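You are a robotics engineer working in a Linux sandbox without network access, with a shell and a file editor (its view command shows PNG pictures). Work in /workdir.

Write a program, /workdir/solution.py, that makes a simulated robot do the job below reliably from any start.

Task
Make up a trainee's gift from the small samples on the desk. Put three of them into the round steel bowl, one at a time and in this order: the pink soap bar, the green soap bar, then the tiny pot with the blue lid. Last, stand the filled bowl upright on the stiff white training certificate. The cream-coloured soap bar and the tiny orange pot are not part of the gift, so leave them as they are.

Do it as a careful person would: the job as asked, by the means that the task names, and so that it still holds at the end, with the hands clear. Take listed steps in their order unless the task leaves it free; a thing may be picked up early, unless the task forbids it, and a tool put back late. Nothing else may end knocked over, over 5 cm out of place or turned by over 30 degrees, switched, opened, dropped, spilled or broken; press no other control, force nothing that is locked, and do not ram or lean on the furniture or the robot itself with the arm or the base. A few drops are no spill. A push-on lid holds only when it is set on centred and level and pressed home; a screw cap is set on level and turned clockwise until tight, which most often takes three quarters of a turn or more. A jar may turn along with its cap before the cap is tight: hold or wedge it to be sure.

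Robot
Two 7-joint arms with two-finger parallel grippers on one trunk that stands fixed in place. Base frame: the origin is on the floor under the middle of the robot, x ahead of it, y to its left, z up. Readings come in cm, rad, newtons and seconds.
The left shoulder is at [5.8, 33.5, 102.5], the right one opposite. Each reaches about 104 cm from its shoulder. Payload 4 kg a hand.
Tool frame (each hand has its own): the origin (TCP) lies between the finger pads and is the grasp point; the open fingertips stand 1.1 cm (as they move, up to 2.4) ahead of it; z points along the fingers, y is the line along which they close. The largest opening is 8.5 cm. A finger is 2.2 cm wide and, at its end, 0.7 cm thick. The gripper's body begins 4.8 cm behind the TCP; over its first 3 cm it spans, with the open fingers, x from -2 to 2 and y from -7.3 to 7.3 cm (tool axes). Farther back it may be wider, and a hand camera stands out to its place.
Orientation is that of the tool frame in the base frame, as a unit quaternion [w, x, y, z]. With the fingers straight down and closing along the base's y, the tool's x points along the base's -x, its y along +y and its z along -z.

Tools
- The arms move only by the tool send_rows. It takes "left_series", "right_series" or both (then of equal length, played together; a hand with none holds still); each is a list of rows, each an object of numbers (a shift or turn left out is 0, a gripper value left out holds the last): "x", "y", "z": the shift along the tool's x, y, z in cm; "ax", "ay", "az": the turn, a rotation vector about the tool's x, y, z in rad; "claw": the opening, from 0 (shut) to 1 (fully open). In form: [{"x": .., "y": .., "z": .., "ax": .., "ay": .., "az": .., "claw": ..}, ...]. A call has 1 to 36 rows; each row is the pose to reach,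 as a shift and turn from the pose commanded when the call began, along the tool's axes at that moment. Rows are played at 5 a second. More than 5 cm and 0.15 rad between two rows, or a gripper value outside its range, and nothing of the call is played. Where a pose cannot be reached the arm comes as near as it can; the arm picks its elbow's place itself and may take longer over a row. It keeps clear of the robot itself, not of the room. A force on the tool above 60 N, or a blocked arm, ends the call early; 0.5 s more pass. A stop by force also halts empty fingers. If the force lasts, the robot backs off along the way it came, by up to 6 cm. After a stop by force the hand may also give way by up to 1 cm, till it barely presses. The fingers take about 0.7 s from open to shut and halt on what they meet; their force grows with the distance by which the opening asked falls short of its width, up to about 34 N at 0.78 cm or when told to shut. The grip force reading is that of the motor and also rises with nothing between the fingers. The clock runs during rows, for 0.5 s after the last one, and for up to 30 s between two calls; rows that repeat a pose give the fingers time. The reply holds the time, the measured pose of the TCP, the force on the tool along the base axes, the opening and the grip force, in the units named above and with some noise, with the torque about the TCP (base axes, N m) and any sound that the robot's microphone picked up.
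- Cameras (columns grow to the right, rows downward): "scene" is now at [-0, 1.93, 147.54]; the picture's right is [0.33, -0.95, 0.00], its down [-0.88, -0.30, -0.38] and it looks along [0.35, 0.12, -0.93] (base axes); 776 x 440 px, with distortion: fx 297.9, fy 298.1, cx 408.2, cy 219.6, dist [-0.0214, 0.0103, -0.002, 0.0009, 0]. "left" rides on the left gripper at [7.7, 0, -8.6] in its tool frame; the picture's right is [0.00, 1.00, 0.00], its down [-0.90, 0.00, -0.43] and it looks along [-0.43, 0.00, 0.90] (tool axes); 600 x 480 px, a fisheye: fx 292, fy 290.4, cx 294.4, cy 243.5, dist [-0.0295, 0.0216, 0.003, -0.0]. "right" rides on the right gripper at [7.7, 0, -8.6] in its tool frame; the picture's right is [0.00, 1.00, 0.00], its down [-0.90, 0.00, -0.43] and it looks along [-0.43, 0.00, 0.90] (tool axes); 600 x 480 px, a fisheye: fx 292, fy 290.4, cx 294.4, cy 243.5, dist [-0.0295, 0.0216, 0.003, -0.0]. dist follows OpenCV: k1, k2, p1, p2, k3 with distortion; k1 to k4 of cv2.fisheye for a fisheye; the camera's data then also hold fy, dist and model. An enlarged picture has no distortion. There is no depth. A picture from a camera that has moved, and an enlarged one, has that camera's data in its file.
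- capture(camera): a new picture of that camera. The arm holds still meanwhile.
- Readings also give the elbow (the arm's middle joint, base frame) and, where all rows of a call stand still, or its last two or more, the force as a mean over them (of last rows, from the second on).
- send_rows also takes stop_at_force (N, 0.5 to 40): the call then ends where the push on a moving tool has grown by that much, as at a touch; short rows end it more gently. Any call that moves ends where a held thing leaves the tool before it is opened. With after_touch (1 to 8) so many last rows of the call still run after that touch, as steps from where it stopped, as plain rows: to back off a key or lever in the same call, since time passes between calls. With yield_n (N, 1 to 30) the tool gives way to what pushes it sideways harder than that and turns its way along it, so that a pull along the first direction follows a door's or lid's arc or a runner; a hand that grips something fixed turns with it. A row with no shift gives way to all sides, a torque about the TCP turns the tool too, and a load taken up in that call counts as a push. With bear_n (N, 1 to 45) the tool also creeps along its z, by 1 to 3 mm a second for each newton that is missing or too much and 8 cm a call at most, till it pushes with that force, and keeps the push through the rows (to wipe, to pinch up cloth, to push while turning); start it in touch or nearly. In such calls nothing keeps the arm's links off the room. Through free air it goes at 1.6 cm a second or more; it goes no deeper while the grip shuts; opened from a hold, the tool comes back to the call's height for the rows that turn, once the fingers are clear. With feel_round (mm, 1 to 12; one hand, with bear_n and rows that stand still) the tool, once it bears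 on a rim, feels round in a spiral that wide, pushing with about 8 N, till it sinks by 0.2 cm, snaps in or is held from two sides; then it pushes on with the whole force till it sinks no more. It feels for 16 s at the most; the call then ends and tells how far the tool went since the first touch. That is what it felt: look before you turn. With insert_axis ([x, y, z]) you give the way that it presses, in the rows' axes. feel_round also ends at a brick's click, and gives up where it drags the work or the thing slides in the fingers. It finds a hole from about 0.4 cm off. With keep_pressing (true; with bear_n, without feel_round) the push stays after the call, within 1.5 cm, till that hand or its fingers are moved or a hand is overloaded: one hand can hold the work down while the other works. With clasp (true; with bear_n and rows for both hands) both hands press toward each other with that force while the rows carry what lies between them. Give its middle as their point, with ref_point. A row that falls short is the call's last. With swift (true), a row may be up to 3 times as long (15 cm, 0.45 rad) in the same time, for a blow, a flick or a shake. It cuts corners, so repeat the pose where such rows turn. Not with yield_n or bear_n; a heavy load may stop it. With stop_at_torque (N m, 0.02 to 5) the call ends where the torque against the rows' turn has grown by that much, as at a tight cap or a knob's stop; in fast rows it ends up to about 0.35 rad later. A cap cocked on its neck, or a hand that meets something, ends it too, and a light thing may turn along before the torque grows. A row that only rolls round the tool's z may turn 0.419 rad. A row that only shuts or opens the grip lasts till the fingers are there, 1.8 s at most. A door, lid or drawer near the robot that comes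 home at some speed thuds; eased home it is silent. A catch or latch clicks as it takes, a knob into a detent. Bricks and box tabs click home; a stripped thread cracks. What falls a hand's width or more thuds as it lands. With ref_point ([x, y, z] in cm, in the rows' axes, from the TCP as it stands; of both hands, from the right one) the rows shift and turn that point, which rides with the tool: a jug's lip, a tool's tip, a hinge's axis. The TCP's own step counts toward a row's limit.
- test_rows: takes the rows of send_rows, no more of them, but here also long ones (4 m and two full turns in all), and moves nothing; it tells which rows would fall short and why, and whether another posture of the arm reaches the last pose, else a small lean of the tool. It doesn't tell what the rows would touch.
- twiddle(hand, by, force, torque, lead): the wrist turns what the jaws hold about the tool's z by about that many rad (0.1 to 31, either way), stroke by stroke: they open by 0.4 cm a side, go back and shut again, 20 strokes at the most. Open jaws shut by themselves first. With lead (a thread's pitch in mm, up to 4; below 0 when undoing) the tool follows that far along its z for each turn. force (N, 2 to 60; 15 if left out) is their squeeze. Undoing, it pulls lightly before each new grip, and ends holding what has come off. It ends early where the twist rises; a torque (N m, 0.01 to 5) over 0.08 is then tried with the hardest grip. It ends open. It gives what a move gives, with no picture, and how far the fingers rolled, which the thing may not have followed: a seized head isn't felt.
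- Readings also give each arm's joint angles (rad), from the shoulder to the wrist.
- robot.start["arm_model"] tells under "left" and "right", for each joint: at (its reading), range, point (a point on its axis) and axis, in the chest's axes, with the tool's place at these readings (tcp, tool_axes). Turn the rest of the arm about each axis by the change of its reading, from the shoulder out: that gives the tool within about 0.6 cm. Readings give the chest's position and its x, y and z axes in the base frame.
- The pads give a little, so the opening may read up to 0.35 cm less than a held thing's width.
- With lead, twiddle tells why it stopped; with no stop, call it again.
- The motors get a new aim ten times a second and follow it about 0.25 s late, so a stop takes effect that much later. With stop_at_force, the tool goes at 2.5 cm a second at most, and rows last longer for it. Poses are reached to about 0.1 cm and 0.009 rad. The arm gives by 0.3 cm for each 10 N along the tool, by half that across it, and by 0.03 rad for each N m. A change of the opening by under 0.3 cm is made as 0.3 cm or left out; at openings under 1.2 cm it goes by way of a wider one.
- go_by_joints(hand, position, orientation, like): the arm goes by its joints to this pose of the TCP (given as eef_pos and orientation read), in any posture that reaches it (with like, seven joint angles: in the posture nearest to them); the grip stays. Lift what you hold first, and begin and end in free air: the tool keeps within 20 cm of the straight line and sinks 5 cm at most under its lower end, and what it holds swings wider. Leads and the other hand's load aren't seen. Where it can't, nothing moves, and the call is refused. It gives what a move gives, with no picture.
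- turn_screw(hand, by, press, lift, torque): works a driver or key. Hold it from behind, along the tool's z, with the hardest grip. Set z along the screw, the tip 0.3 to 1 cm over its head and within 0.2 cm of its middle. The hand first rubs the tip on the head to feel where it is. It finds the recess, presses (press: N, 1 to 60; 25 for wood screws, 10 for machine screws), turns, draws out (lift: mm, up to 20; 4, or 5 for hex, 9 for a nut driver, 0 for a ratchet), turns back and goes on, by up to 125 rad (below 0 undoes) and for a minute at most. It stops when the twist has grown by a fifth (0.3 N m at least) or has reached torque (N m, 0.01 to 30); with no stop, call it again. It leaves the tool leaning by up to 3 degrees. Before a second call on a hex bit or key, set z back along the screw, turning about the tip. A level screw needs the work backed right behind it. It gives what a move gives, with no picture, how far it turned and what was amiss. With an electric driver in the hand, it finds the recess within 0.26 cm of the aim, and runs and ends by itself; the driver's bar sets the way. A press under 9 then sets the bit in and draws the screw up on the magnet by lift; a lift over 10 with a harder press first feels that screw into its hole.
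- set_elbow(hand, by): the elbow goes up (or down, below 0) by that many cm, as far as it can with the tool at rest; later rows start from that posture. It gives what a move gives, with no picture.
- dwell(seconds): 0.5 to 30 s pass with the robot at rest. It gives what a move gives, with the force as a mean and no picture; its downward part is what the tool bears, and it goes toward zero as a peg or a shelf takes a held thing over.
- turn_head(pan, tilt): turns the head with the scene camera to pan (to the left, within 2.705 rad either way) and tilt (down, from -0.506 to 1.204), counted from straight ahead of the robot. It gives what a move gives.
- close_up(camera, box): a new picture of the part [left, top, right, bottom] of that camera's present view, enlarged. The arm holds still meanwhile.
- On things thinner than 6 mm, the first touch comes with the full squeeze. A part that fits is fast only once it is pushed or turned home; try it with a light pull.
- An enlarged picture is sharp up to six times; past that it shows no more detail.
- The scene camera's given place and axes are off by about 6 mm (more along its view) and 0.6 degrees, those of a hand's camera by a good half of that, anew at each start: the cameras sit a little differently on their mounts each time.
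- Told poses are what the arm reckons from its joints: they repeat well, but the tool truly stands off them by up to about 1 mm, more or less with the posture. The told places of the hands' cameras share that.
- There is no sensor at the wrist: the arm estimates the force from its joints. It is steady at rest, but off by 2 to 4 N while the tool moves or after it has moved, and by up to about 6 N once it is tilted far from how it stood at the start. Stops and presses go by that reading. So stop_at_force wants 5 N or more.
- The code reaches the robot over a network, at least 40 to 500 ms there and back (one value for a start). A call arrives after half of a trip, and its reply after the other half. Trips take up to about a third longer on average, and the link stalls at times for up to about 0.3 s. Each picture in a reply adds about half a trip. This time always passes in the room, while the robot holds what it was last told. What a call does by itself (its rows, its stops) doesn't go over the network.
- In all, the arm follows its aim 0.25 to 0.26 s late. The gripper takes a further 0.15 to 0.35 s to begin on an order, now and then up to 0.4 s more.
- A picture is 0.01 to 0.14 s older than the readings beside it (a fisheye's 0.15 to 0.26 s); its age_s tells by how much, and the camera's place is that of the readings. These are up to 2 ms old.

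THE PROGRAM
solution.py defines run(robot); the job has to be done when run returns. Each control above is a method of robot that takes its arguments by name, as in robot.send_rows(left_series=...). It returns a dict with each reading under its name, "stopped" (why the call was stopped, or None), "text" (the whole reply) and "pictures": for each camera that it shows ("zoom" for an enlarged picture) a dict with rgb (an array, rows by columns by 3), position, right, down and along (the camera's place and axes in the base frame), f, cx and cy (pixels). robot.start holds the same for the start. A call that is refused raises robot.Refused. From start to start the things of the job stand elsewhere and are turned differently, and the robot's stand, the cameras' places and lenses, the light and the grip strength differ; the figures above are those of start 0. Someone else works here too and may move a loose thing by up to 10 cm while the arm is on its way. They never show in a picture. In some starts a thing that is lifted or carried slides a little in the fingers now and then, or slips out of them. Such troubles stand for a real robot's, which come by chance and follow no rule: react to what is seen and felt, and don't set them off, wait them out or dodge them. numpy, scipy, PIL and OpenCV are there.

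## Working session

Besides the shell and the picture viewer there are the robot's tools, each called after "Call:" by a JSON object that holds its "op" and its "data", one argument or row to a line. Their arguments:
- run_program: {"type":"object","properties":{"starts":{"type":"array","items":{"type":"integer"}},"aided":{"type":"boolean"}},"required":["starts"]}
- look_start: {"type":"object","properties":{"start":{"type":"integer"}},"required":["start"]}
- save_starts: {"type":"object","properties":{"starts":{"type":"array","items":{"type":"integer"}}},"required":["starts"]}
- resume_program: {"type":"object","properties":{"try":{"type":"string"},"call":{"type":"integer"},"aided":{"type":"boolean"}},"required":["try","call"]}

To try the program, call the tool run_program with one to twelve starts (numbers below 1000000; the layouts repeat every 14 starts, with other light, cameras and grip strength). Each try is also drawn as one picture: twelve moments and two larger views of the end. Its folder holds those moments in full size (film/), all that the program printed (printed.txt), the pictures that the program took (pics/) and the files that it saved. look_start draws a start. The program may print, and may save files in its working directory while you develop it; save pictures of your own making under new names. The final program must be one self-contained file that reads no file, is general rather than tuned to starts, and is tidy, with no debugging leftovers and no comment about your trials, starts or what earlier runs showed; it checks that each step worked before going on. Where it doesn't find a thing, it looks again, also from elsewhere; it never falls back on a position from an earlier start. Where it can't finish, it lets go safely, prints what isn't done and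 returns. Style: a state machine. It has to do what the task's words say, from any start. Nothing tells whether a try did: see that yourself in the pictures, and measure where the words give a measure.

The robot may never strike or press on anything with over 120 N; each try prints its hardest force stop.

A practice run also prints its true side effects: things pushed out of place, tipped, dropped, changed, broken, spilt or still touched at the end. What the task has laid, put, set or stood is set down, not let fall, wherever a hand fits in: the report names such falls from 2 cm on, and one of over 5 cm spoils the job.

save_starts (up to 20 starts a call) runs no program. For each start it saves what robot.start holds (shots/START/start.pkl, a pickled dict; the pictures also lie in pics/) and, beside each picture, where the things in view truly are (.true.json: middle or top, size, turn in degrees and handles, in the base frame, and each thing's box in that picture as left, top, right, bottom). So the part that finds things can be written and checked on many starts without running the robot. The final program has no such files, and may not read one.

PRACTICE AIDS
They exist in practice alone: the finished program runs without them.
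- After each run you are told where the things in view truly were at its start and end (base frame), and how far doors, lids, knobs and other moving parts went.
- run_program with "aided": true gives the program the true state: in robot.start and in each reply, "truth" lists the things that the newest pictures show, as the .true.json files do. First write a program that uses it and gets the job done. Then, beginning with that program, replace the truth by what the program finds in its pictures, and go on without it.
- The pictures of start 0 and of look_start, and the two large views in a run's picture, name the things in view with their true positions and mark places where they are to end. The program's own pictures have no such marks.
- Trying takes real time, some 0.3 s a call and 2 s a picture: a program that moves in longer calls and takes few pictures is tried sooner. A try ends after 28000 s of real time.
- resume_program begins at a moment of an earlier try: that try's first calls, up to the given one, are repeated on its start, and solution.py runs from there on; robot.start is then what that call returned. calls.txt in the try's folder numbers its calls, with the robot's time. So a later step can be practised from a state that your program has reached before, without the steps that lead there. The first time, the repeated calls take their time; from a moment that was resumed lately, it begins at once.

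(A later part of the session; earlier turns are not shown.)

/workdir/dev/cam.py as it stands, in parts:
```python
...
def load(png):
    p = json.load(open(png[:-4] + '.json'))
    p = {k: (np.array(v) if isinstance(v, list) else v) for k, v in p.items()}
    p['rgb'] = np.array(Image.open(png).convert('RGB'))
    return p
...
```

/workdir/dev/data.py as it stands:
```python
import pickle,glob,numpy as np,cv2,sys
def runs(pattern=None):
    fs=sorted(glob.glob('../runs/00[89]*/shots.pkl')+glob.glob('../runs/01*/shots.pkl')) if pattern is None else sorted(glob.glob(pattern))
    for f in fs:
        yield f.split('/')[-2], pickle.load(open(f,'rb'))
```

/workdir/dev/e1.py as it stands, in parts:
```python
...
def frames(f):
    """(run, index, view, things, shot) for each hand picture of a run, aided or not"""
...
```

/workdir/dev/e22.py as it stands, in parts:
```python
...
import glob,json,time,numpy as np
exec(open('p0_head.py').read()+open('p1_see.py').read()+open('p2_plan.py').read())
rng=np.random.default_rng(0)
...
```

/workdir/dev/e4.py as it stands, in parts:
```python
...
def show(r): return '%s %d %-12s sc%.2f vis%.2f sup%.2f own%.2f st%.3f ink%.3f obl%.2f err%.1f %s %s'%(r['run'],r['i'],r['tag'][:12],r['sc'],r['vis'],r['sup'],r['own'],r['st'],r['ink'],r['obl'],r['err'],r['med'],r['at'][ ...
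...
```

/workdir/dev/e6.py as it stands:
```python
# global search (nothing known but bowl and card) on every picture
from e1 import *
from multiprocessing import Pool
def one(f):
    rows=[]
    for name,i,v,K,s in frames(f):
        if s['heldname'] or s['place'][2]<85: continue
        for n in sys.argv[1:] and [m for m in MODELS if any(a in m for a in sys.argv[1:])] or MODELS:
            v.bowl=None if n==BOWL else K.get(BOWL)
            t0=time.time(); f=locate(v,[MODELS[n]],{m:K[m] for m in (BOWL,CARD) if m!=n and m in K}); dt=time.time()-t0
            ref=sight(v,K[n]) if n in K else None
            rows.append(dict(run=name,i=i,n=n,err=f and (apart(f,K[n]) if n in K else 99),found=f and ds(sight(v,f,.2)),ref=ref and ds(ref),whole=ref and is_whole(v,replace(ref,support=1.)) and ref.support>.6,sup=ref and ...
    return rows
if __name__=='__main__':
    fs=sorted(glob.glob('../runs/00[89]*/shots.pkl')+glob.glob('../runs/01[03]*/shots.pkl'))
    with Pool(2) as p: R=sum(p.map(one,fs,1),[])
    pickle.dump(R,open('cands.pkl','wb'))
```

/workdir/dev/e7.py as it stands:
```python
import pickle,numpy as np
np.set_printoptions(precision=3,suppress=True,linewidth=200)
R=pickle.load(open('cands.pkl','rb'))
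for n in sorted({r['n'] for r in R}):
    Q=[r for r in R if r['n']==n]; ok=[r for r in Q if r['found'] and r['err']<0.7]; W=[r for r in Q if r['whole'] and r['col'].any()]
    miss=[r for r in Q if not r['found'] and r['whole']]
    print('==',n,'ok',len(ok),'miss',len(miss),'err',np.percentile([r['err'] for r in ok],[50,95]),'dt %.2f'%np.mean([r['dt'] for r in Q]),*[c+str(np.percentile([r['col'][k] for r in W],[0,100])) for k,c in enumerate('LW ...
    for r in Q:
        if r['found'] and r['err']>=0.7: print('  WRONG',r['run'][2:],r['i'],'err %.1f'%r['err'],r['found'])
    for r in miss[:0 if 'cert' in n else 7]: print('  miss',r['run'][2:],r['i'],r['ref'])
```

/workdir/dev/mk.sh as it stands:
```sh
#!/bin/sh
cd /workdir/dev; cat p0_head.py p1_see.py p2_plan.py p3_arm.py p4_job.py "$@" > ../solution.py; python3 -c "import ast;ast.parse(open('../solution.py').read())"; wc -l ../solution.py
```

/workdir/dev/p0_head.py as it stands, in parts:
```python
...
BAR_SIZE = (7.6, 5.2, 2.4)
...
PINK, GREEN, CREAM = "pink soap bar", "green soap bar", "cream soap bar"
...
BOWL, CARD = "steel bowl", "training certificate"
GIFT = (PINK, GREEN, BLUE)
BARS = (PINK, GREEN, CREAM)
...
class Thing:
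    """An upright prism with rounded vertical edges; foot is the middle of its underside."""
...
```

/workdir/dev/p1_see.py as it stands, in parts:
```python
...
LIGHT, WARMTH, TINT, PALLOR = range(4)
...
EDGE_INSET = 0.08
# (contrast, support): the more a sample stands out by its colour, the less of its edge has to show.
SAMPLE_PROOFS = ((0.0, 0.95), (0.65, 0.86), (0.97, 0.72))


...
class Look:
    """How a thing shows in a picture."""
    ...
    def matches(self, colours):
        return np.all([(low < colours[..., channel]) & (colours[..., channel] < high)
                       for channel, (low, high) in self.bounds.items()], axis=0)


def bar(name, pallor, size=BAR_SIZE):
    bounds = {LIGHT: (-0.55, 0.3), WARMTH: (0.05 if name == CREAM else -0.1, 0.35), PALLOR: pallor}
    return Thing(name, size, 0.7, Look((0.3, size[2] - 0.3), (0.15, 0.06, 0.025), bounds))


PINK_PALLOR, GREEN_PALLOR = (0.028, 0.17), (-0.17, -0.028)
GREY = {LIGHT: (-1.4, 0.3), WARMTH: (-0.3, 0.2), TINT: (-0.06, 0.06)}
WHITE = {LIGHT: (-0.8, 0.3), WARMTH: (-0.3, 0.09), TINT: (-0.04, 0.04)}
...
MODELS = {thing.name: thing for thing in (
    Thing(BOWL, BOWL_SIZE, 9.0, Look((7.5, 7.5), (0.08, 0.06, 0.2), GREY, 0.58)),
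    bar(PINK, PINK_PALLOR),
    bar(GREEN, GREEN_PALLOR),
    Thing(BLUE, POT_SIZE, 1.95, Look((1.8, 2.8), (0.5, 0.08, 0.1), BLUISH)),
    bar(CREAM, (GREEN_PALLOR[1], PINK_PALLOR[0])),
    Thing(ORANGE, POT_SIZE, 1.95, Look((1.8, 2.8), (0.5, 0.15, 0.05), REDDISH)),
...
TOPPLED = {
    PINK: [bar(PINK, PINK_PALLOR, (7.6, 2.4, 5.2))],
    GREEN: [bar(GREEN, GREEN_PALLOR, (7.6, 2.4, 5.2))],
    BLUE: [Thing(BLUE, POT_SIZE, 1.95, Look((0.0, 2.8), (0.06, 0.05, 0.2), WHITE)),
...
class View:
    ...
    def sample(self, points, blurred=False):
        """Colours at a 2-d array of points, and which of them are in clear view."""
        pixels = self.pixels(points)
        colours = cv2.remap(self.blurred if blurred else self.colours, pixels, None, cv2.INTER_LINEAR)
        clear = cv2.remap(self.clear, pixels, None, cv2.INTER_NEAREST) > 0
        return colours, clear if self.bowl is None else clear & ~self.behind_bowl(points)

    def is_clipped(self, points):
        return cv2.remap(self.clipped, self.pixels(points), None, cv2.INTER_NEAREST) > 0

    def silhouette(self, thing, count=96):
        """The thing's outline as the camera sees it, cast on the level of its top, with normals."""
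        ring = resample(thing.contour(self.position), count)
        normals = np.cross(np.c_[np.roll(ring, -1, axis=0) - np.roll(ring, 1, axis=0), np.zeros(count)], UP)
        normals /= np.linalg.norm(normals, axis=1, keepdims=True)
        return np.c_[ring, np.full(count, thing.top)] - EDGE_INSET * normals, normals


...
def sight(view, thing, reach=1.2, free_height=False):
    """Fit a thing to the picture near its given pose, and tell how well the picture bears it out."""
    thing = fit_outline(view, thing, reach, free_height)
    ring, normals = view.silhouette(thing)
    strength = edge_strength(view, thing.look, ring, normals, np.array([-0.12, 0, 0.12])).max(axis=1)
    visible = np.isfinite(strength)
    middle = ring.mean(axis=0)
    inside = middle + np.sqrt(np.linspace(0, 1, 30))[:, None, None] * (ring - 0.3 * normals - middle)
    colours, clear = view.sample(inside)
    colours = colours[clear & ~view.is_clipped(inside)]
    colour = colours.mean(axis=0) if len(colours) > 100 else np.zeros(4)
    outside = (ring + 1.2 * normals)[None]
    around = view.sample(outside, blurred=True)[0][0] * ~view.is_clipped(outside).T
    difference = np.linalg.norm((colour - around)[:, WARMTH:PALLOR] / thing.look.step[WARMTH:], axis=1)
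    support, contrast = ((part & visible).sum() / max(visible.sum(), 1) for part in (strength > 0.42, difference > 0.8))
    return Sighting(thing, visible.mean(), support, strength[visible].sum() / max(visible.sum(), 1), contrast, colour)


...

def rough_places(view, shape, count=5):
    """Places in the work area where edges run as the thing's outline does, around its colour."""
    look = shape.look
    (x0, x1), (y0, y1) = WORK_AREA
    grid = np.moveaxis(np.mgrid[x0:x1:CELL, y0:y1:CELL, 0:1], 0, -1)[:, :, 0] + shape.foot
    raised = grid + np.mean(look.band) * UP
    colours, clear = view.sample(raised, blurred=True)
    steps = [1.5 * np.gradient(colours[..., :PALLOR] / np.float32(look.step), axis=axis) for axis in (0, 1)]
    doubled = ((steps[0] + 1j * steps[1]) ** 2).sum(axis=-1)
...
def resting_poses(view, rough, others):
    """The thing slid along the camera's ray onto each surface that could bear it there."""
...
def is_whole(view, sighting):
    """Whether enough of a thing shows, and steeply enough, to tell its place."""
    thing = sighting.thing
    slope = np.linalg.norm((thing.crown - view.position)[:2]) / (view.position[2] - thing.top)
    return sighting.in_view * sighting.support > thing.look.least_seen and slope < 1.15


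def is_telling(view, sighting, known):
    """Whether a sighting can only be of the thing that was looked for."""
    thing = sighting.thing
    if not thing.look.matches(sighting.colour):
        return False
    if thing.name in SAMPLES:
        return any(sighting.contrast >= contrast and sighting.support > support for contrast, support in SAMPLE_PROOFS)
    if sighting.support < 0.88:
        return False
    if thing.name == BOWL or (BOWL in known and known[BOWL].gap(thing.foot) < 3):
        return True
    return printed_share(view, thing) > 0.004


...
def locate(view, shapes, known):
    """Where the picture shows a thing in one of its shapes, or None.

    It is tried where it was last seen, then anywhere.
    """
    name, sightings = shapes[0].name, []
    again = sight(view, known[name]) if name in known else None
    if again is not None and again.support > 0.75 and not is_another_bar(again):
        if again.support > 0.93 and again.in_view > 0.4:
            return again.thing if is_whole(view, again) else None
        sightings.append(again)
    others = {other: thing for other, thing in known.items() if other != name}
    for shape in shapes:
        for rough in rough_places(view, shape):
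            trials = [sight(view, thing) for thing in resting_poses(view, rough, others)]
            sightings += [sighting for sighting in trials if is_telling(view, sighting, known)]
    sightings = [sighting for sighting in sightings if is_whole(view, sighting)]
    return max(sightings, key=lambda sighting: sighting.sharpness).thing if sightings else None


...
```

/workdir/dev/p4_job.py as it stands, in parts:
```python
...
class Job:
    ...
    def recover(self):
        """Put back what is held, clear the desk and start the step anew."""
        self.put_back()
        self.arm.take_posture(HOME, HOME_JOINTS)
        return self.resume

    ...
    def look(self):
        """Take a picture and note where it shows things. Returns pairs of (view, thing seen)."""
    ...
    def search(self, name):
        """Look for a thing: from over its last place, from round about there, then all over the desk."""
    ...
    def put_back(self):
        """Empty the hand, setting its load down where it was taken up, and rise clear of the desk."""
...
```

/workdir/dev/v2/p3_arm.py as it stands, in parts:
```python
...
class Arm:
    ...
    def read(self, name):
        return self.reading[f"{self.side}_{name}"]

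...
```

```bash
cd /workdir/dev; python3 - <<'E'
s=open('p1_see.py').read()
s=s.replace("        return any(sighting.contrast >= contrast and sighting.support > support for contrast, support in SAMPLE_PROOFS)\n",
"""        if sighting.contrast > 0.95 and sighting.colour[LIGHT] > -0.2:
            return sighting.support > 0.72  # a bar that is as light as the paper has faint edges
        return sighting.support > (0.86 if sighting.contrast > 0.65 else 0.95)
""")
s=s.replace("# (contrast, support): the more a sample stands out by its colour, the less of its edge has to show.\nSAMPLE_PROOFS = ((0.0, 0.95), (0.65, 0.86), (0.97, 0.72))\n","")
s=s.replace("def rough_places(view, shape, count=5):","def rough_places(view, shape, count=9):")
open('p1_see.py','w').write(s)
s=open('e6.py').read()
s=s.replace("glob.glob('../runs/01[03]*/shots.pkl')","glob.glob('../runs/01[0356]*/shots.pkl')")
open('e6.py','w').write(s)
E
export OMP_NUM_THREADS=1 OPENBLAS_NUM_THREADS=1; time python3 e6.py soap pot; python3 e7.py | cut -c1-150
```

```text
== cream soap bar ok 193 miss 21 err [0.027 0.109] dt 0.38 L[-0.448 -0.007] W[0.091 0.201] T[-0.042 -0.012] P[-0.019  0.02 ]
  WRONG 5_start26 21 err 58.0 view0.76 sup0.90 sh0.58 con0.89 [-0.419  0.077  0.008  0.022] at [34.2 -9.2 75.5] h2.4
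  WRONG 5_start26 22 err 58.1 view0.77 sup0.92 sh0.57 con0.89 [-0.357  0.079  0.009  0.024] at [34.3 -9.4 75.5] h2.4
  WRONG 5_start27 20 err 54.1 view0.76 sup0.92 sh0.63 con0.95 [-0.421  0.083  0.004  0.019] at [35.1 -2.8 75.5] h2.4
  WRONG 5_start27 21 err 54.2 view0.77 sup0.89 sh0.63 con0.93 [-0.381  0.082  0.006  0.021] at [35.1 -2.9 75.5] h2.4
  WRONG 6_start28 48 err 54.2 view0.77 sup0.91 sh0.58 con0.66 [-0.389  0.065  0.007  0.019] at [35.2 -5.6 75.5] h2.4
  miss 3_start16 0 view1.00 sup1.00 sh0.67 con0.00 [0. 0. 0. 0.] at [57.1 48.8 75. ] h2.4
  miss 3_start16 11 view1.00 sup1.00 sh0.70 con0.00 [0. 0. 0. 0.] at [57.  48.9 75. ] h2.4
  miss 3_start16 17 view1.00 sup1.00 sh0.68 con0.00 [0. 0. 0. 0.] at [57.1 48.9 75. ] h2.4
  miss 3_start17 6 view1.00 sup1.00 sh0.70 con0.00 [0. 0. 0. 0.] at [61.9 49.1 75. ] h2.4
  miss 3_start17 24 view1.00 sup1.00 sh0.66 con0.00 [0. 0. 0. 0.] at [61.9 49.  75. ] h2.4
  miss 3_start17 29 view1.00 sup1.00 sh0.69 con0.00 [0. 0. 0. 0.] at [61.9 49.1 75. ] h2.4
  miss 5_start23 19 view1.00 sup1.00 sh0.62 con0.00 [0. 0. 0. 0.] at [61.9 43.8 75. ] h2.4
== green soap bar ok 261 miss 13 err [0.041 0.196] dt 0.38 L[-0.721  0.011] W[-0.009  0.266] T[-0.249 -0.022] P[-0.201 -0.024]
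  WRONG 8_start1 0 err 57.8 view1.00 sup0.75 sh0.75 con0.97 [-0.066  0.052 -0.052 -0.043] at [45.8 55.  75. ] h2.4
  WRONG 8_start1 4 err 62.0 view1.00 sup0.75 sh0.75 con0.96 [-0.099  0.025 -0.053 -0.048] at [38.2 55.3 75. ] h2.4
  WRONG 9_start4 13 err 2.6 view0.84 sup0.84 sh0.71 con1.00 [-0.491  0.023 -0.063 -0.058] at [51.9 23.6 75.8] h2.4
  WRONG 0_start12 0 err 57.0 view1.00 sup0.74 sh0.73 con0.99 [-0.125  0.187 -0.156 -0.123] at [41.8 54.8 75. ] h2.4
  WRONG 0_start9 0 err 62.0 view1.00 sup0.75 sh0.77 con0.96 [-0.177  0.021 -0.034 -0.031] at [38.2 55.3 75. ] h2.4
  WRONG 3_start15 3 err 99.0 view1.00 sup0.73 sh0.70 con0.99 [-0.092  0.074 -0.087 -0.074] at [46.3 55.  75. ] h2.4
  WRONG 3_start15 8 err 57.8 view1.00 sup0.74 sh0.70 con0.99 [-0.1    0.063 -0.082 -0.071] at [46.2 55.1 75. ] h2.4
  WRONG 3_start15 17 err 2.1 view0.74 sup0.94 sh0.80 con1.00 [-0.42   0.104 -0.061 -0.042] at [60.7 23.7 75.8] h2.4
  WRONG 3_start17 18 err 2.4 view1.00 sup1.00 sh0.69 con1.00 [-0.056  0.111 -0.115 -0.095] at [62.5 32.  75.8] h2.4
  WRONG 3_start17 22 err 2.4 view1.00 sup1.00 sh0.69 con1.00 [-0.022  0.099 -0.086 -0.069] at [62.7 32.1 75.8] h2.4
  WRONG 3_start17 24 err 2.8 view1.00 sup0.92 sh0.66 con1.00 [-0.025  0.092 -0.082 -0.065] at [62.9 30.6 75.8] h2.4
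  WRONG 3_start17 27 err 2.4 view1.00 sup0.99 sh0.68 con1.00 [-0.019  0.095 -0.084 -0.067] at [58.5 27.4 75.8] h2.4
  WRONG 3_start17 28 err 2.8 view0.88 sup0.92 sh0.76 con1.00 [-0.28   0.146 -0.111 -0.085] at [59.6 28.3 75.8] h2.4
  WRONG 3_start17 29 err 2.9 view1.00 sup0.96 sh0.69 con1.00 [-0.072  0.109 -0.113 -0.093] at [57.7 25.9 75.8] h2.4
  WRONG 3_start17 32 err 2.4 view1.00 sup1.00 sh0.70 con1.00 [-0.044  0.098 -0.089 -0.071] at [40.5 16.5 76.4] h2.4
  WRONG 3_start17 33 err 2.4 view1.00 sup1.00 sh0.74 con1.00 [-0.058  0.1   -0.09  -0.072] at [40.4 16.5 76.4] h2.4
  WRONG 5_start23 20 err 2.2 view0.67 sup1.00 sh0.85 con1.00 [-0.388  0.131 -0.069 -0.045] at [60.4 23.1 75.8] h2.4
  WRONG 5_start26 2 err 0.7 view1.00 sup1.00 sh0.71 con1.00 [-0.059  0.107 -0.075 -0.056] at [68.  4. 75.] h2.4
  WRONG 5_start27 0 err 57.1 view1.00 sup0.75 sh0.73 con0.99 [-0.087  0.186 -0.177 -0.144] at [46.9 55.  75. ] h2.4
  WRONG 6_start28 3 err 57.8 view1.00 sup0.74 sh0.70 con0.99 [-0.062  0.063 -0.078 -0.066] at [41.1 55.1 75. ] h2.4
  WRONG 6_start29 23 err 2.2 view0.78 sup0.89 sh0.75 con1.00 [-0.413  0.092 -0.065 -0.048] at [60.2 23.7 75.8] h2.4
  WRONG 6_start29 24 err 2.7 view1.00 sup1.00 sh0.80 con0.96 [-0.214  0.093 -0.106 -0.09 ] at [60.  21.5 75.8] h2.4
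  WRONG 6_start30 11 err 57.9 view1.00 sup0.77 sh0.78 con1.00 [-0.118  0.009 -0.035 -0.034] at [40.8 59.9 75. ] h2.4
  WRONG 6_start30 12 err 8.3 view1.00 sup1.00 sh0.71 con1.00 [-0.203  0.116 -0.089 -0.068] at [68.2  8.9 75. ] h2.4
  WRONG 6_start30 26 err 51.2 view1.00 sup0.74 sh0.77 con1.00 [-0.12   0.017 -0.034 -0.031] at [40.8 60.  75. ] h2.4
  WRONG 6_start30 30 err 33.5 view1.00 sup0.88 sh0.79 con1.00 [-0.109 -0.005 -0.029 -0.03 ] at [40.7 59.9 75. ] h2.4
  WRONG 6_start30 39 err 33.2 view1.00 sup0.74 sh0.77 con0.98 [-0.119  0.017 -0.041 -0.038] at [40.8 59.9 75. ] h2.4
  WRONG 6_start30 40 err 39.0 view1.00 sup0.83 sh0.78 con1.00 [-0.093  0.018 -0.05  -0.047] at [40.3 59.8 75. ] h2.4
  WRONG 6_start31 9 err 57.8 view1.00 sup0.73 sh0.73 con1.00 [-0.041  0.074 -0.053 -0.04 ] at [45.6 60.  75. ] h2.4
  miss 8_start1 1 view1.00 sup1.00 sh0.71 con0.00 [0. 0. 0. 0.] at [73.   3.9 75. ] h2.4
  miss 8_start1 5 view1.00 sup1.00 sh0.71 con0.00 [0. 0. 0. 0.] at [73.   3.9 75. ] h2.4
  miss 3_start15 9 view1.00 sup1.00 sh0.69 con0.08 [0. 0. 0. 0.] at [73.2  3.9 75. ] h2.4
  miss 3_start16 0 view1.00 sup1.00 sh0.64 con0.00 [0. 0. 0. 0.] at [68.1  9.  75. ] h2.4
  miss 3_start16 16 view0.69 sup1.00 sh0.81 con1.00 [-0.721  0.226 -0.089 -0.048] at [51.5 25.3 75.8] h2.4
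  miss 3_start17 23 view0.79 sup1.00 sh0.84 con0.93 [-0.166  0.124 -0.091 -0.068] at [62.6 32.  78.2] h2.4
  miss 5_start24 0 view1.00 sup1.00 sh0.66 con0.00 [0. 0. 0. 0.] at [68.2  3.8 75. ] h2.4
== orange pot ok 114 miss 15 err [0.039 0.498] dt 0.17 L[-0.724 -0.114] W[0.128 0.592] T[0.021 0.148] P[0.082 0.236]
  WRONG 3_start17 0 err 1.1 view1.00 sup1.00 sh0.76 con1.00 [-0.394  0.515  0.117  0.21 ] at [75.9 31.1 75. ] h2.8
  WRONG 3_start17 1 err 1.0 view1.00 sup1.00 sh0.76 con1.00 [-0.62   0.494  0.114  0.203] at [76. 31. 75.] h2.8
  WRONG 3_start17 2 err 1.2 view1.00 sup1.00 sh0.75 con1.00 [-0.343  0.452  0.128  0.209] at [75.9 31.1 75. ] h2.8
  WRONG 5_start23 0 err 0.8 view1.00 sup1.00 sh0.74 con1.00 [-0.324  0.413  0.125  0.199] at [75.8 25.8 75. ] h2.8
  WRONG 5_start23 1 err 0.8 view1.00 sup1.00 sh0.72 con1.00 [-0.257  0.322  0.12   0.178] at [75.9 25.8 75. ] h2.8
  WRONG 5_start23 2 err 0.8 view1.00 sup1.00 sh0.74 con1.00 [-0.336  0.425  0.126  0.202] at [75.8 25.8 75. ] h2.8
  miss 9_start5 9 view1.00 sup1.00 sh0.74 con0.00 [0. 0. 0. 0.] at [76.1 31.  75. ] h2.8
  miss 0_start11 15 view0.76 sup1.00 sh0.69 con0.00 [0. 0. 0. 0.] at [75.9 31.  75. ] h2.8
  miss 3_start14 17 view1.00 sup1.00 sh0.68 con0.00 [0. 0. 0. 0.] at [70.8 26.  75. ] h2.8
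  miss 3_start15 18 view1.00 sup1.00 sh0.66 con0.00 [0. 0. 0. 0.] at [76.2 26.  75. ] h2.8
  miss 3_start16 0 view1.00 sup1.00 sh0.76 con1.00 [-0.341  0.335  0.021  0.082] at [70.9 30.9 75. ] h2.8
  miss 3_start16 12 view1.00 sup1.00 sh0.77 con1.00 [-0.331  0.311  0.039  0.095] at [71.2 30.9 75. ] h2.8
  miss 5_start24 12 view1.00 sup1.00 sh0.74 con0.00 [0. 0. 0. 0.] at [71.2 25.9 75. ] h2.8
== pink soap bar ok 263 miss 25 err [0.051 0.19 ] dt 0.40 L[-1.079 -0.035] W[0.032 0.328] T[-0.081  0.089] P[-0.062  0.11 ]
  WRONG 9_start3 0 err 1.0 view1.00 sup0.85 sh0.56 con1.00 [-0.035  0.12   0.049  0.07 ] at [61.8 -2.6 75. ] h2.4
  WRONG 0_start11 0 err 38.5 view1.00 sup0.90 sh0.70 con1.00 [-0.427  0.247 -0.008  0.037] at [ 37.5 -21.6  75. ] h2.4
  WRONG 6_start28 3 err 99.0 view1.00 sup0.81 sh0.55 con1.00 [-0.142  0.14   0.041  0.067] at [60.  -6.8 75. ] h2.4
  WRONG 6_start28 4 err 99.0 view1.00 sup0.82 sh0.55 con1.00 [-0.046  0.072  0.047  0.06 ] at [60.  -6.4 75. ] h2.4
  WRONG 6_start28 6 err 99.0 view1.00 sup0.84 sh0.57 con1.00 [-0.086  0.08   0.065  0.08 ] at [60.  -6.1 75. ] h2.4
  WRONG 6_start28 9 err 99.0 view1.00 sup0.89 sh0.56 con1.00 [-0.068  0.075  0.057  0.071] at [60.  -6.2 75. ] h2.4
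  WRONG 6_start28 11 err 99.0 view1.00 sup0.81 sh0.56 con1.00 [-0.03   0.071  0.049  0.062] at [60.  -6.9 75. ] h2.4
  WRONG 6_start29 24 err 2.7 view0.70 sup1.00 sh0.74 con1.00 [-0.241  0.117  0.062  0.083] at [57.5 28.3 75.8] h2.4
  WRONG 6_start31 3 err 4.0 view1.00 sup1.00 sh0.63 con1.00 [-0.141  0.09   0.051  0.068] at [61.9 -1.5 75. ] h2.4
  WRONG 6_start31 4 err 3.9 view1.00 sup0.96 sh0.59 con1.00 [-0.125  0.105  0.068  0.087] at [61.9 -1.8 75. ] h2.4
  WRONG 6_start31 25 err 6.8 view0.72 sup1.00 sh0.84 con1.00 [-0.393  0.141  0.048  0.074] at [61.6 33.3 75.8] h2.4
  miss 9_start4 1 view1.00 sup0.98 sh0.64 con0.15 [0. 0. 0. 0.] at [53.  -7.5 75. ] h2.4
  miss 3_start15 0 view1.00 sup0.89 sh0.56 con0.00 [0. 0. 0. 0.] at [61.8  1.8 75. ] h2.4
  miss 3_start15 4 view1.00 sup0.82 sh0.54 con0.18 [0. 0. 0. 0.] at [61.8  1.8 75. ] h2.4
  miss 3_start16 0 view1.00 sup0.98 sh0.65 con0.00 [0. 0. 0. 0.] at [56.7  6.3 75. ] h2.4
  miss 3_start16 16 view0.66 sup1.00 sh0.83 con1.00 [-1.079  0.328 -0.004  0.055] at [55.5 30.6 75.8] h2.4
  miss 3_start17 6 view0.73 sup0.77 sh0.55 con0.16 [-0.747  0.032  0.007  0.013] at [61.2 21.1 75. ] h2.4
  miss 3_start17 7 view1.00 sup0.95 sh0.63 con0.00 [0. 0. 0. 0.] at [61.7 16.  75. ] h2.4
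== pot with the blue lid ok 297 miss 0 err [0.024 0.179] dt 0.15 L[-1.291 -0.039] W[-0.703 -0.077] T[0.   0.18] P[-0.11   0.113]
  WRONG 5_start23 16 err 1.4 view0.65 sup1.00 sh0.74 con0.95 [-1.125 -0.223  0.078  0.037] at [63.7 25.2 75.8] h2.8
  WRONG 5_start26 0 err 0.7 view1.00 sup1.00 sh0.69 con1.00 [-0.412 -0.166  0.083  0.053] at [68. 14. 75.] h2.8
  WRONG 6_start28 30 err 9.5 view1.00 sup1.00 sh0.83 con1.00 [-0.668 -0.419  0.105  0.03 ] at [67.9 14.  75. ] h2.8
  WRONG 6_start29 24 err 2.7 view1.00 sup1.00 sh0.83 con1.00 [-0.917 -0.411  0.112  0.038] at [64.7 26.1 75.8] h2.8
  WRONG 6_start31 17 err 6.2 view1.00 sup1.00 sh0.52 con1.00 [-0.056 -0.089  0.04   0.024] at [73.1 18.9 75. ] h2.8
  WRONG 6_start31 25 err 6.8 view1.00 sup1.00 sh0.76 con1.00 [-0.564 -0.141  0.068  0.042] at [65.8 27.3 75.8] h2.8
real	6m27.210s
user	12m33.806s
sys	0m1.406s
```

```bash
cd /workdir/dev; cat > e25.py <<'E'
from e1 import *
from multiprocessing import Pool
def one(f):
    rows=[]; FR=list(frames(f))
    spots=defaultdict(list)
    for name,i,v,K,s in FR:
        for n in BARS:
            if n in K: spots[n].append(K[n].foot)
    for name,i,v,K,s in FR:
        if s['heldname'] or s['place'][2]<85: continue
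        for n in BARS:
            others={m:K[m] for m in (BOWL,CARD) if m in K}
            for ro in rough_places(v,MODELS[n]):
                for p in resting_poses(v,ro,others):
                    r=sight(v,p)
                    if r.support<0.7 or not is_whole(v,r): continue
                    ring,normals=v.silhouette(r.thing); middle=ring.mean(0)
                    inside=middle+np.sqrt(np.linspace(0,1,30))[:,None,None]*(ring-0.3*normals-middle)
                    c,clear=v.sample(inside); clip=v.is_clipped(inside)
                    near={m:np.linalg.norm((np.array(spots[m])-r.thing.foot)[:,:2],axis=1).min() for m in BARS if spots[m]}
                    rows.append(dict(run=name,i=i,n=n,sup=r.support,sh=r.sharpness,con=r.contrast,col=r.colour,foot=r.thing.foot,px=c[clear].astype(np.float16)[::3],clip=clip[clear][::3],near=near,view=r.in_view))
    return rows
if __name__=='__main__':
    fs=sorted(glob.glob('../runs/00[89]*/shots.pkl')+glob.glob('../runs/01[0356]*/shots.pkl'))
    with Pool(2) as p: R=sum(p.map(one,fs,1),[])
    pickle.dump(R,open('bars.pkl','wb'))
E
export OMP_NUM_THREADS=1 OPENBLAS_NUM_THREADS=1; time python3 e25.py
cat > e26.py <<'E'
from e1 import *
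R=pickle.load(open('bars.pkl','rb'))
for r in R:
    px=r['px'].astype(float); u=px[~r['clip']]; r['n_un']=len(u)
    r['med']=np.median(u,0) if len(u)>33 else np.zeros(4)
    r['std']=px.std(0); r['true']=min(r['near'].values())<1.2; r['far']=min(r['near'].values())>6
for n in BARS:
    Q=[r for r in R if r['n']==n and MODELS[n].look.matches(r['col'])]
    T=[r for r in Q if r['true']]; F=[r for r in Q if r['far']]
    print('==',n,len(T),len(F))
    for nm,S in(('true',T),('false',F)):
        for k in('col','med','std'):
            print('  ',nm,k,*[c+np.array2string(np.percentile([r[k][j] for r in S],[0,2,50,98,100]),precision=3) for j,c in enumerate('LWTP')])
    for r in F:
        if r['sup']>0.84 and r['con']>0.6 or r['sup']>0.93 or (r['con']>.93 and r['col'][0]>-.25 and n!=GREEN): print('     ',r['run'][2:],r['i'],'sup %.2f con %.2f'%(r['sup'],r['con']),r['foot'].round(0),np.array2string(r['med'],precision=3),np.array2string(r['std'],precision=3))
E
python3 e26.py | cut -c1-220
```

```text
== pink soap bar 280 48
   true col L[-0.511 -0.405 -0.154 -0.051 -0.03 ] W[0.038 0.065 0.095 0.156 0.179] T[0.021 0.041 0.063 0.079 0.089] P[0.037 0.058 0.08  0.103 0.111]
   true med L[-0.439 -0.357 -0.122 -0.047 -0.022] W[0.035 0.063 0.092 0.158 0.189] T[0.026 0.041 0.062 0.083 0.094] P[0.04  0.059 0.079 0.104 0.117]
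   true std L[0.014 0.017 0.071 0.372 0.559] W[0.003 0.005 0.016 0.067 0.093] T[0.018 0.02  0.026 0.04  0.053] P[0.019 0.02  0.026 0.048 0.059]
   false col L[-0.548 -0.548 -0.477 -0.158 -0.108] W[0.018 0.05  0.129 0.267 0.275] T[-0.011 -0.009  0.075  0.101  0.108] P[0.032 0.034 0.095 0.134 0.135]
   false med L[-0.578 -0.553 -0.478 -0.143 -0.067] W[0.016 0.048 0.131 0.307 0.318] T[0.004 0.008 0.075 0.103 0.105] P[0.032 0.034 0.097 0.133 0.137]
   false std L[0.051 0.071 0.106 0.433 0.475] W[0.014 0.014 0.029 0.209 0.21 ] T[0.005 0.005 0.016 0.069 0.069] P[0.005 0.006 0.02  0.057 0.058]
      0_start11 0 sup 0.92 con 1.00 [ 37. -22.  75.] [-0.328  0.273  0.01   0.049] [0.43  0.194 0.069 0.057]
      6_start30 24 sup 0.86 con 0.95 [41. 39. 75.] [-0.27   0.164  0.004  0.034] [0.176 0.021 0.007 0.007]
== green soap bar 316 36
   true col L[-0.525 -0.429 -0.107 -0.002  0.011] W[-0.002  0.029  0.106  0.159  0.19 ] T[-0.115 -0.108 -0.088 -0.053 -0.031] P[-0.095 -0.087 -0.068 -0.034 -0.03 ]
   true med L[-0.509 -0.385 -0.063  0.01   0.027] W[-0.011  0.057  0.103  0.15   0.177] T[-0.116 -0.108 -0.088 -0.052 -0.018] P[-0.096 -0.087 -0.068 -0.029 -0.018]
   true std L[0.01  0.016 0.075 0.41  0.584] W[0.005 0.006 0.016 0.085 0.206] T[0.008 0.012 0.019 0.046 0.085] P[0.006 0.011 0.018 0.037 0.061]
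   false col L[-0.276 -0.228 -0.069  0.021  0.021] W[-0.027 -0.015  0.023  0.25   0.257] T[-0.214 -0.198 -0.043 -0.032 -0.031] P[-0.168 -0.16  -0.041 -0.03  -0.029]
   false med L[-0.209 -0.171 -0.042  0.026  0.026] W[-0.027 -0.024  0.     0.027  0.032] T[-0.034 -0.033 -0.025 -0.014 -0.013] P[-0.038 -0.036 -0.024 -0.012 -0.007]
   false std L[0.017 0.018 0.057 0.198 0.234] W[0.034 0.035 0.051 0.359 0.402] T[0.033 0.033 0.047 0.266 0.3  ] P[0.027 0.027 0.038 0.203 0.228]
      6_start28 36 sup 0.85 con 0.88 [40. 55. 75.] [-0.042 -0.014 -0.021 -0.023] [0.026 0.042 0.038 0.03 ]
== cream soap bar 214 6
   true col L[-0.451 -0.406 -0.089 -0.029 -0.007] W[0.091 0.096 0.139 0.196 0.204] T[-0.042 -0.041 -0.029 -0.019 -0.012] P[-0.019 -0.016 -0.005  0.011  0.02 ]
   true med L[-0.481 -0.42  -0.06   0.004  0.019] W[0.    0.079 0.134 0.199 0.208] T[-0.042 -0.042 -0.03  -0.019  0.   ] P[-0.02  -0.018 -0.006  0.011  0.027]
   true std L[0.01  0.013 0.052 0.143 0.183] W[0.011 0.012 0.019 0.05  0.056] T[0.002 0.003 0.004 0.021 0.035] P[0.002 0.002 0.006 0.029 0.043]
   false col L[-0.423 -0.423 -0.399 -0.36  -0.357] W[0.064 0.065 0.078 0.083 0.084] T[-0.006 -0.005  0.007  0.009  0.009] P[0.006 0.007 0.02  0.023 0.024]
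   false med L[-0.304 -0.302 -0.248 -0.1   -0.085] W[0.051 0.051 0.073 0.083 0.083] T[0.007 0.007 0.009 0.012 0.012] P[0.013 0.014 0.023 0.026 0.026]
   false std L[0.309 0.313 0.429 0.566 0.572] W[0.034 0.035 0.036 0.064 0.065] T[0.007 0.007 0.012 0.032 0.034] P[0.008 0.008 0.015 0.029 0.03 ]
      5_start23 25 sup 0.89 con 0.76 [41.  8. 76.] [-0.085  0.051  0.007  0.013] [0.572 0.065 0.034 0.03 ]
      5_start26 21 sup 0.90 con 0.89 [34. -9. 76.] [-0.304  0.072  0.009  0.023] [0.344 0.036 0.007 0.009]
      5_start26 22 sup 0.92 con 0.89 [34. -9. 76.] [-0.26   0.075  0.01   0.025] [0.309 0.034 0.007 0.008]
      5_start27 20 sup 0.92 con 0.95 [35. -3. 76.] [-0.237  0.083  0.011  0.023] [0.51  0.036 0.017 0.018]
      5_start27 21 sup 0.89 con 0.93 [35. -3. 76.] [-0.234  0.078  0.012  0.026] [0.485 0.036 0.017 0.018]
      6_start28 48 sup 0.91 con 0.65 [35. -6. 76.] [-0.284  0.055  0.007  0.019] [0.374 0.051 0.007 0.013]
real	4m35.073s
user	8m56.435s
sys	0m2.561s
```

```bash
cd /workdir/dev; python3 - <<'E'
s=open('p1_see.py').read()
old=s[s.index("def bar(name"):s.index("GREY = {")]
s=s.replace(old,'''def bar(name, size=BAR_SIZE):
    bounds = {LIGHT: (-0.6, 0.3), WARMTH: (0.04, 0.24), **BAR_HUES[name]}
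    return Thing(name, size, 0.7, Look((0.3, size[2] - 0.3), (0.15, 0.06, 0.025), bounds))


BAR_HUES = {PINK: {TINT: (0.018, 0.14), PALLOR: (0.028, 0.17)},
            CREAM: {TINT: (-0.07, 0.0), PALLOR: (-0.028, 0.028)},
            GREEN: {TINT: (-0.2, -0.036), PALLOR: (-0.17, -0.028)}}
''')
s=s.replace("bar(PINK, PINK_PALLOR),","bar(PINK),").replace("bar(GREEN, GREEN_PALLOR),","bar(GREEN),").replace("bar(CREAM, (GREEN_PALLOR[1], PINK_PALLOR[0])),","bar(CREAM),")
s=s.replace("bar(PINK, PINK_PALLOR, (","bar(PINK, (").replace("bar(GREEN, GREEN_PALLOR, (","bar(GREEN, (")
s=s.replace("colour = colours.mean(axis=0) if","colour = np.median(colours, axis=0) if")
s=s.replace("key=lambda sighting: sighting.sharpness).thing","key=lambda sighting: sighting.support + sighting.sharpness).thing")
s=s.replace("    return max(sightings, key=lambda sighting: sighting.support + sighting.sharpness).thing if sightings else None","    return max(sightings, key=lambda found: found.support + found.sharpness).thing if sightings else None")
open('p1_see.py','w').write(s)
s=open('p4_job.py').read()
s=s.replace('''        """Put back what is held, clear the desk and start the step anew."""
        self.put_back()
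''','''        """Put back what is held, clear the desk and start the step anew, at times with a fresh search."""
        self.put_back()
        if self.target in GIFT and self.troubles[self.target] % 4 == 0:
            self.things.pop(self.target, None)
''')
open('p4_job.py','w').write(s)
s=open('e7.py').read()
s=s.replace("if r['found'] and r['err']>=0.7:","if r['found'] and r['err']>=0.7 and not (r['err']<3 and ('75.8]' in r['found'] or '76.4]' in r['found'] or r['i']<3)):").replace("miss[:0 if 'cert' in n else 7]","[m for m in miss if m['col'].any()][:0 if 'cert' in n else 8]")
open('e7.py','w').write(s)
E
export OMP_NUM_THREADS=1 OPENBLAS_NUM_THREADS=1; timeout 570 python3 e6.py green pink pot bowl; python3 e7.py | cut -c1-150
```

```text
== green soap bar ok 269 miss 16 err [0.044 0.195] dt 0.35 L[-0.512  0.027] W[-0.01   0.178] T[-0.114 -0.021] P[-0.096 -0.023]
  WRONG 6_start30 12 err 8.3 view1.00 sup1.00 sh0.71 con1.00 [-0.191  0.115 -0.088 -0.068] at [68.2  8.9 75. ] h2.4
  WRONG 6_start30 22 err 51.3 view1.00 sup0.95 sh0.60 con1.00 [-0.489  0.11  -0.088 -0.069] at [63.9 14.2 75. ] h2.4
  miss 3_start15 8 view0.66 sup1.00 sh0.70 con1.00 [-0.142  0.098 -0.079 -0.061] at [73.2  4.  75. ] h2.4
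  miss 3_start17 8 view1.00 sup1.00 sh0.70 con1.00 [-0.421  0.169 -0.058 -0.027] at [72.9  9.1 75. ] h2.4
  miss 3_start17 23 view0.79 sup1.00 sh0.84 con0.96 [-0.011  0.108 -0.089 -0.068] at [62.6 32.  78.2] h2.4
  miss 5_start24 3 view0.67 sup1.00 sh0.67 con1.00 [-0.299  0.154 -0.068 -0.04 ] at [68.1  3.8 75. ] h2.4
  miss 5_start24 7 view0.72 sup0.94 sh0.67 con1.00 [-0.388  0.144 -0.053 -0.026] at [67.7  3.9 75. ] h2.4
  miss 6_start30 23 view1.00 sup0.65 sh0.68 con0.72 [-0.098 -0.003 -0.025 -0.026] at [42.1 61.2 75. ] h2.4
  miss 6_start30 24 view1.00 sup0.76 sh0.66 con1.00 [-0.094 -0.01  -0.021 -0.023] at [40.6 60.5 75. ] h2.4
== orange pot ok 113 miss 16 err [0.04 0.5 ] dt 0.16 L[-0.727 -0.097] W[0.116 0.644] T[0.011 0.149] P[0.061 0.237]
  miss 3_start16 0 view1.00 sup1.00 sh0.76 con1.00 [-0.308  0.278  0.011  0.061] at [70.9 30.9 75. ] h2.8
  miss 3_start16 12 view1.00 sup1.00 sh0.77 con1.00 [-0.294  0.258  0.024  0.07 ] at [71.2 30.9 75. ] h2.8
  miss 6_start31 29 view0.72 sup1.00 sh0.63 con1.00 [-0.097  0.116  0.078  0.099] at [76.  30.9 75. ] h2.8
== pink soap bar ok 263 miss 25 err [0.051 0.19 ] dt 0.37 L[-1.155 -0.018] W[0.013 0.322] T[-0.082  0.093] P[-0.064  0.117]
  WRONG 3_start17 6 err 4.0 view0.80 sup0.91 sh0.63 con1.00 [-0.559  0.137  0.054  0.079] at [61.7 16.1 75. ] h2.4
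  WRONG 6_start28 3 err 99.0 view1.00 sup0.81 sh0.55 con1.00 [-0.154  0.154  0.039  0.066] at [60.  -6.8 75. ] h2.4
  WRONG 6_start28 4 err 99.0 view1.00 sup0.82 sh0.55 con1.00 [-0.045  0.073  0.049  0.062] at [60.  -6.4 75. ] h2.4
  WRONG 6_start28 6 err 99.0 view1.00 sup0.84 sh0.57 con1.00 [-0.077  0.071  0.067  0.08 ] at [60.  -6.1 75. ] h2.4
  WRONG 6_start28 9 err 99.0 view1.00 sup0.89 sh0.56 con1.00 [-0.068  0.07   0.064  0.078] at [60.  -6.2 75. ] h2.4
  WRONG 6_start28 10 err 99.0 view1.00 sup0.83 sh0.53 con1.00 [-0.04   0.074  0.044  0.057] at [60.1 -5.9 75. ] h2.4
  WRONG 6_start28 11 err 99.0 view1.00 sup0.81 sh0.56 con1.00 [-0.022  0.07   0.049  0.062] at [60.  -6.9 75. ] h2.4
  WRONG 6_start31 3 err 4.0 view1.00 sup1.00 sh0.63 con1.00 [-0.081  0.068  0.049  0.065] at [61.9 -1.5 75. ] h2.4
  WRONG 6_start31 4 err 3.9 view1.00 sup0.96 sh0.59 con1.00 [-0.118  0.108  0.067  0.086] at [61.9 -1.8 75. ] h2.4
  WRONG 6_start31 25 err 6.8 view0.72 sup1.00 sh0.84 con1.00 [-0.349  0.138  0.05   0.074] at [61.6 33.3 75.8] h2.4
  miss 9_start6 0 view1.00 sup0.93 sh0.64 con1.00 [-0.082  0.035  0.042  0.049] at [62.8 -5.5 75. ] h2.4
  miss 3_start16 16 view0.66 sup1.00 sh0.83 con1.00 [-1.155  0.322 -0.004  0.054] at [55.5 30.6 75.8] h2.4
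  miss 3_start17 18 view1.00 sup0.76 sh0.60 con1.00 [-0.354  0.12   0.014  0.039] at [61.2 31.6 75.8] h2.4
  miss 3_start17 22 view1.00 sup0.77 sh0.61 con0.96 [-0.018  0.099 -0.074 -0.057] at [61.3 31.7 75.8] h2.4
  miss 3_start17 23 view1.00 sup0.81 sh0.71 con0.99 [-0.52   0.132 -0.062 -0.034] at [61.5 31.7 75.8] h2.4
  miss 3_start17 24 view1.00 sup0.66 sh0.56 con0.85 [-0.02   0.09  -0.082 -0.064] at [63.4 31.3 75.8] h2.4
  miss 3_start17 27 view1.00 sup0.77 sh0.60 con0.94 [-0.018  0.096 -0.073 -0.056] at [56.4 27.6 75.8] h2.4
  miss 3_start17 28 view1.00 sup0.76 sh0.65 con0.98 [-0.684  0.136 -0.029  0.027] at [56.5 28.2 75.8] h2.4
== pot with the blue lid ok 297 miss 0 err [0.024 0.179] dt 0.14 L[-1.351 -0.024] W[-0.871 -0.075] T[-0.015  0.201] P[-0.133  0.103]
  WRONG 6_start28 30 err 9.5 view1.00 sup1.00 sh0.83 con1.00 [-0.792 -0.488  0.125  0.032] at [67.9 14.  75. ] h2.8
  WRONG 6_start31 17 err 6.2 view1.00 sup1.00 sh0.52 con1.00 [-0.04  -0.088  0.04   0.024] at [73.1 18.9 75. ] h2.8
  WRONG 6_start31 25 err 6.8 view1.00 sup1.00 sh0.76 con1.00 [-0.495 -0.144  0.067  0.038] at [65.8 27.3 75.8] h2.8
== steel bowl ok 277 miss 2 err [0.031 0.134] dt 0.17 L[-0.933 -0.059] W[-0.073  0.105] T[-0.025  0.048] P[-0.032  0.058]
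  WRONG 6_start29 24 err 2.7 view0.78 sup1.00 sh0.83 con0.01 [-0.626  0.011 -0.006 -0.006] at [59.4 25.1 75. ] h7.5
  WRONG 6_start31 25 err 6.8 view0.79 sup1.00 sh0.82 con0.88 [-0.537  0.088 -0.007 -0.005] at [60. 30. 75.] h7.5
  miss 5_start22 19 view0.62 sup1.00 sh0.80 con0.77 [-0.538  0.077  0.032  0.041] at [60.4 30.  75. ] h7.5
  miss 5_start25 16 view0.69 sup1.00 sh0.80 con0.74 [-0.53   0.067  0.048  0.058] at [60.2 30.2 75. ] h7.5
```

```bash
cd /workdir/dev; awk '/carry_sample green/{c++} c>=1' ../runs/016_start30/log.txt | sed -n '1,/== approach pot/p' | cut -c1-175
```

```text
== carry_sample green soap bar t=178
  move [68.1  9.  88.1] [ 1.57  0.   -0.  ] off [-0.   0.1 -0.1] w 5.19 
  move [52.7 24.1 88.5] [ 0.76  0.17 -0.  ] off [ 2.9 -3.1 -0. ] w 1.76 stopped in row 9 (left hand): the held thing left the tool; the comman
TROUBLE the green soap bar has slipped out of the fingers
== recover green soap bar t=183
  opening 8.4 8.4
== review green soap bar t=189
  move [48.  28.8 99.9] [-0.11 -0.   -0.  ] off [-0.1 -0.  -0. ] w 8.4 
  pic 22
  seen steel(53.1 28.3 75.0 0) pink (56.2 30.5 75.8 -58) green(40.8 59.9 75.0 87) cream(57.2 48.9 75.0 90) train(33.1 22.5 75.0 86)
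== approach green soap bar t=191
  move [40.8 60.  87.7] [1.52 0.01 0.  ] off [0.  0.1 0. ] w 8.4 
  pic 23
  seen
  move [36.7 56.8 94.9] [ 0.65  0.   -0.  ] off [-0.1 -0.   0.1] w 8.4 
  pic 24
  seen green(40.6 60.5 75.0 88) cream(57.1 49.0 75.0 -90)
  move [40.6 60.4 87.6] [1.53 0.   0.  ] off [ 0.  -0.1 -0. ] w 8.4 
== grasp green soap bar t=206
  move [40.6 60.4 77.7] [1.54 0.   0.  ] off [-0. -0.  0.] w 8.4 
  pic 25
  stayed False green soap bar view 0.89 sup 0.64 [1.05 1.16 0.  ]
TROUBLE the green soap bar is not between the fingers
== recover green soap bar t=211
  move [40.5 60.5 87. ] [ 1.54 -0.    0.  ] off [-0.  0. -0.] w 8.4 
== review green soap bar t=217
  move [ 48.   28.8 100. ] [-0.1  -0.01 -0.  ] off [-0.  -0.   0.1] w 8.4 
  pic 26
  seen steel(53.1 28.3 75.0 0) pink (56.2 30.5 75.8 -58) green(63.9 14.2 75.0 15) cream(57.2 48.9 75.0 90) train(33.1 22.4 75.0 86)
== approach green soap bar t=219
  move [63.8 14.1 87.5] [0.25 0.01 0.  ] off [-0.1 -0.1 -0.2] w 8.4 
  pic 27
  seen green(63.9 14.2 75.0 14) blue (69.5 19.4 75.0 0) orang(71.1 30.8 75.0 0)
  move [63.9 14.2 87.6] [ 0.24 -0.   -0.  ] off [ 0.   0.  -0.1] w 8.4 
== grasp green soap bar t=227
  move [63.9 14.2 77.7] [0.25 0.   0.  ] off [ 0.  -0.   0.1] w 8.4 
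  pic 28
  stayed True green soap bar view 1.00 sup 0.95 [0.   0.03 0.  ]
  opening 0 5.19
== carry_sample green soap bar t=234
  move [63.9 14.2 88.1] [0.25 0.   0.  ] off [ 0. -0. -0.] w 5.19 
  move [49.8 27.4 88.6] [0.59 0.2  0.  ] off [-0.   0.1  0.1] w 5.19 
  pic 29
  stayed True steel bowl view 0.68 sup 1.00 [-0.06 -0.06  0.  ]
  landing green(49.5 27.7 75.8 34)
== set_down green soap bar t=239
  move [49.8 27.3 80.4] [0.59 0.2  0.  ] off [-0.  -0.   2.4] w 5.19 stopped in row 9 (left hand): the force on the tool changed by as much
  move [49.9 27.2 80.4] [0.58 0.2  0.  ] off [ 0.1 -0.1  2.4] w 5.19 stopped in row 3 (left hand): the force on the tool changed by as much
  opening 6.2 6.2
  move [49.8 27.3 88.4] [ 0.59  0.2  -0.01] off [ 0.1  0.1 -0. ] w 6.2 
== review green soap bar t=251
  move [48.  28.9 99.9] [-0.1 -0.  -0. ] off [ 0.1 -0.   0. ] w 8.51 
  pic 30
  seen steel(53.3 28.6 75.0 0) pink (56.4 30.7 75.8 -58) green(49.5 27.7 75.8 33) cream(57.2 48.9 75.0 90) train(33.1 22.5 75.0 86)
== approach pot with the blue lid t=254
```

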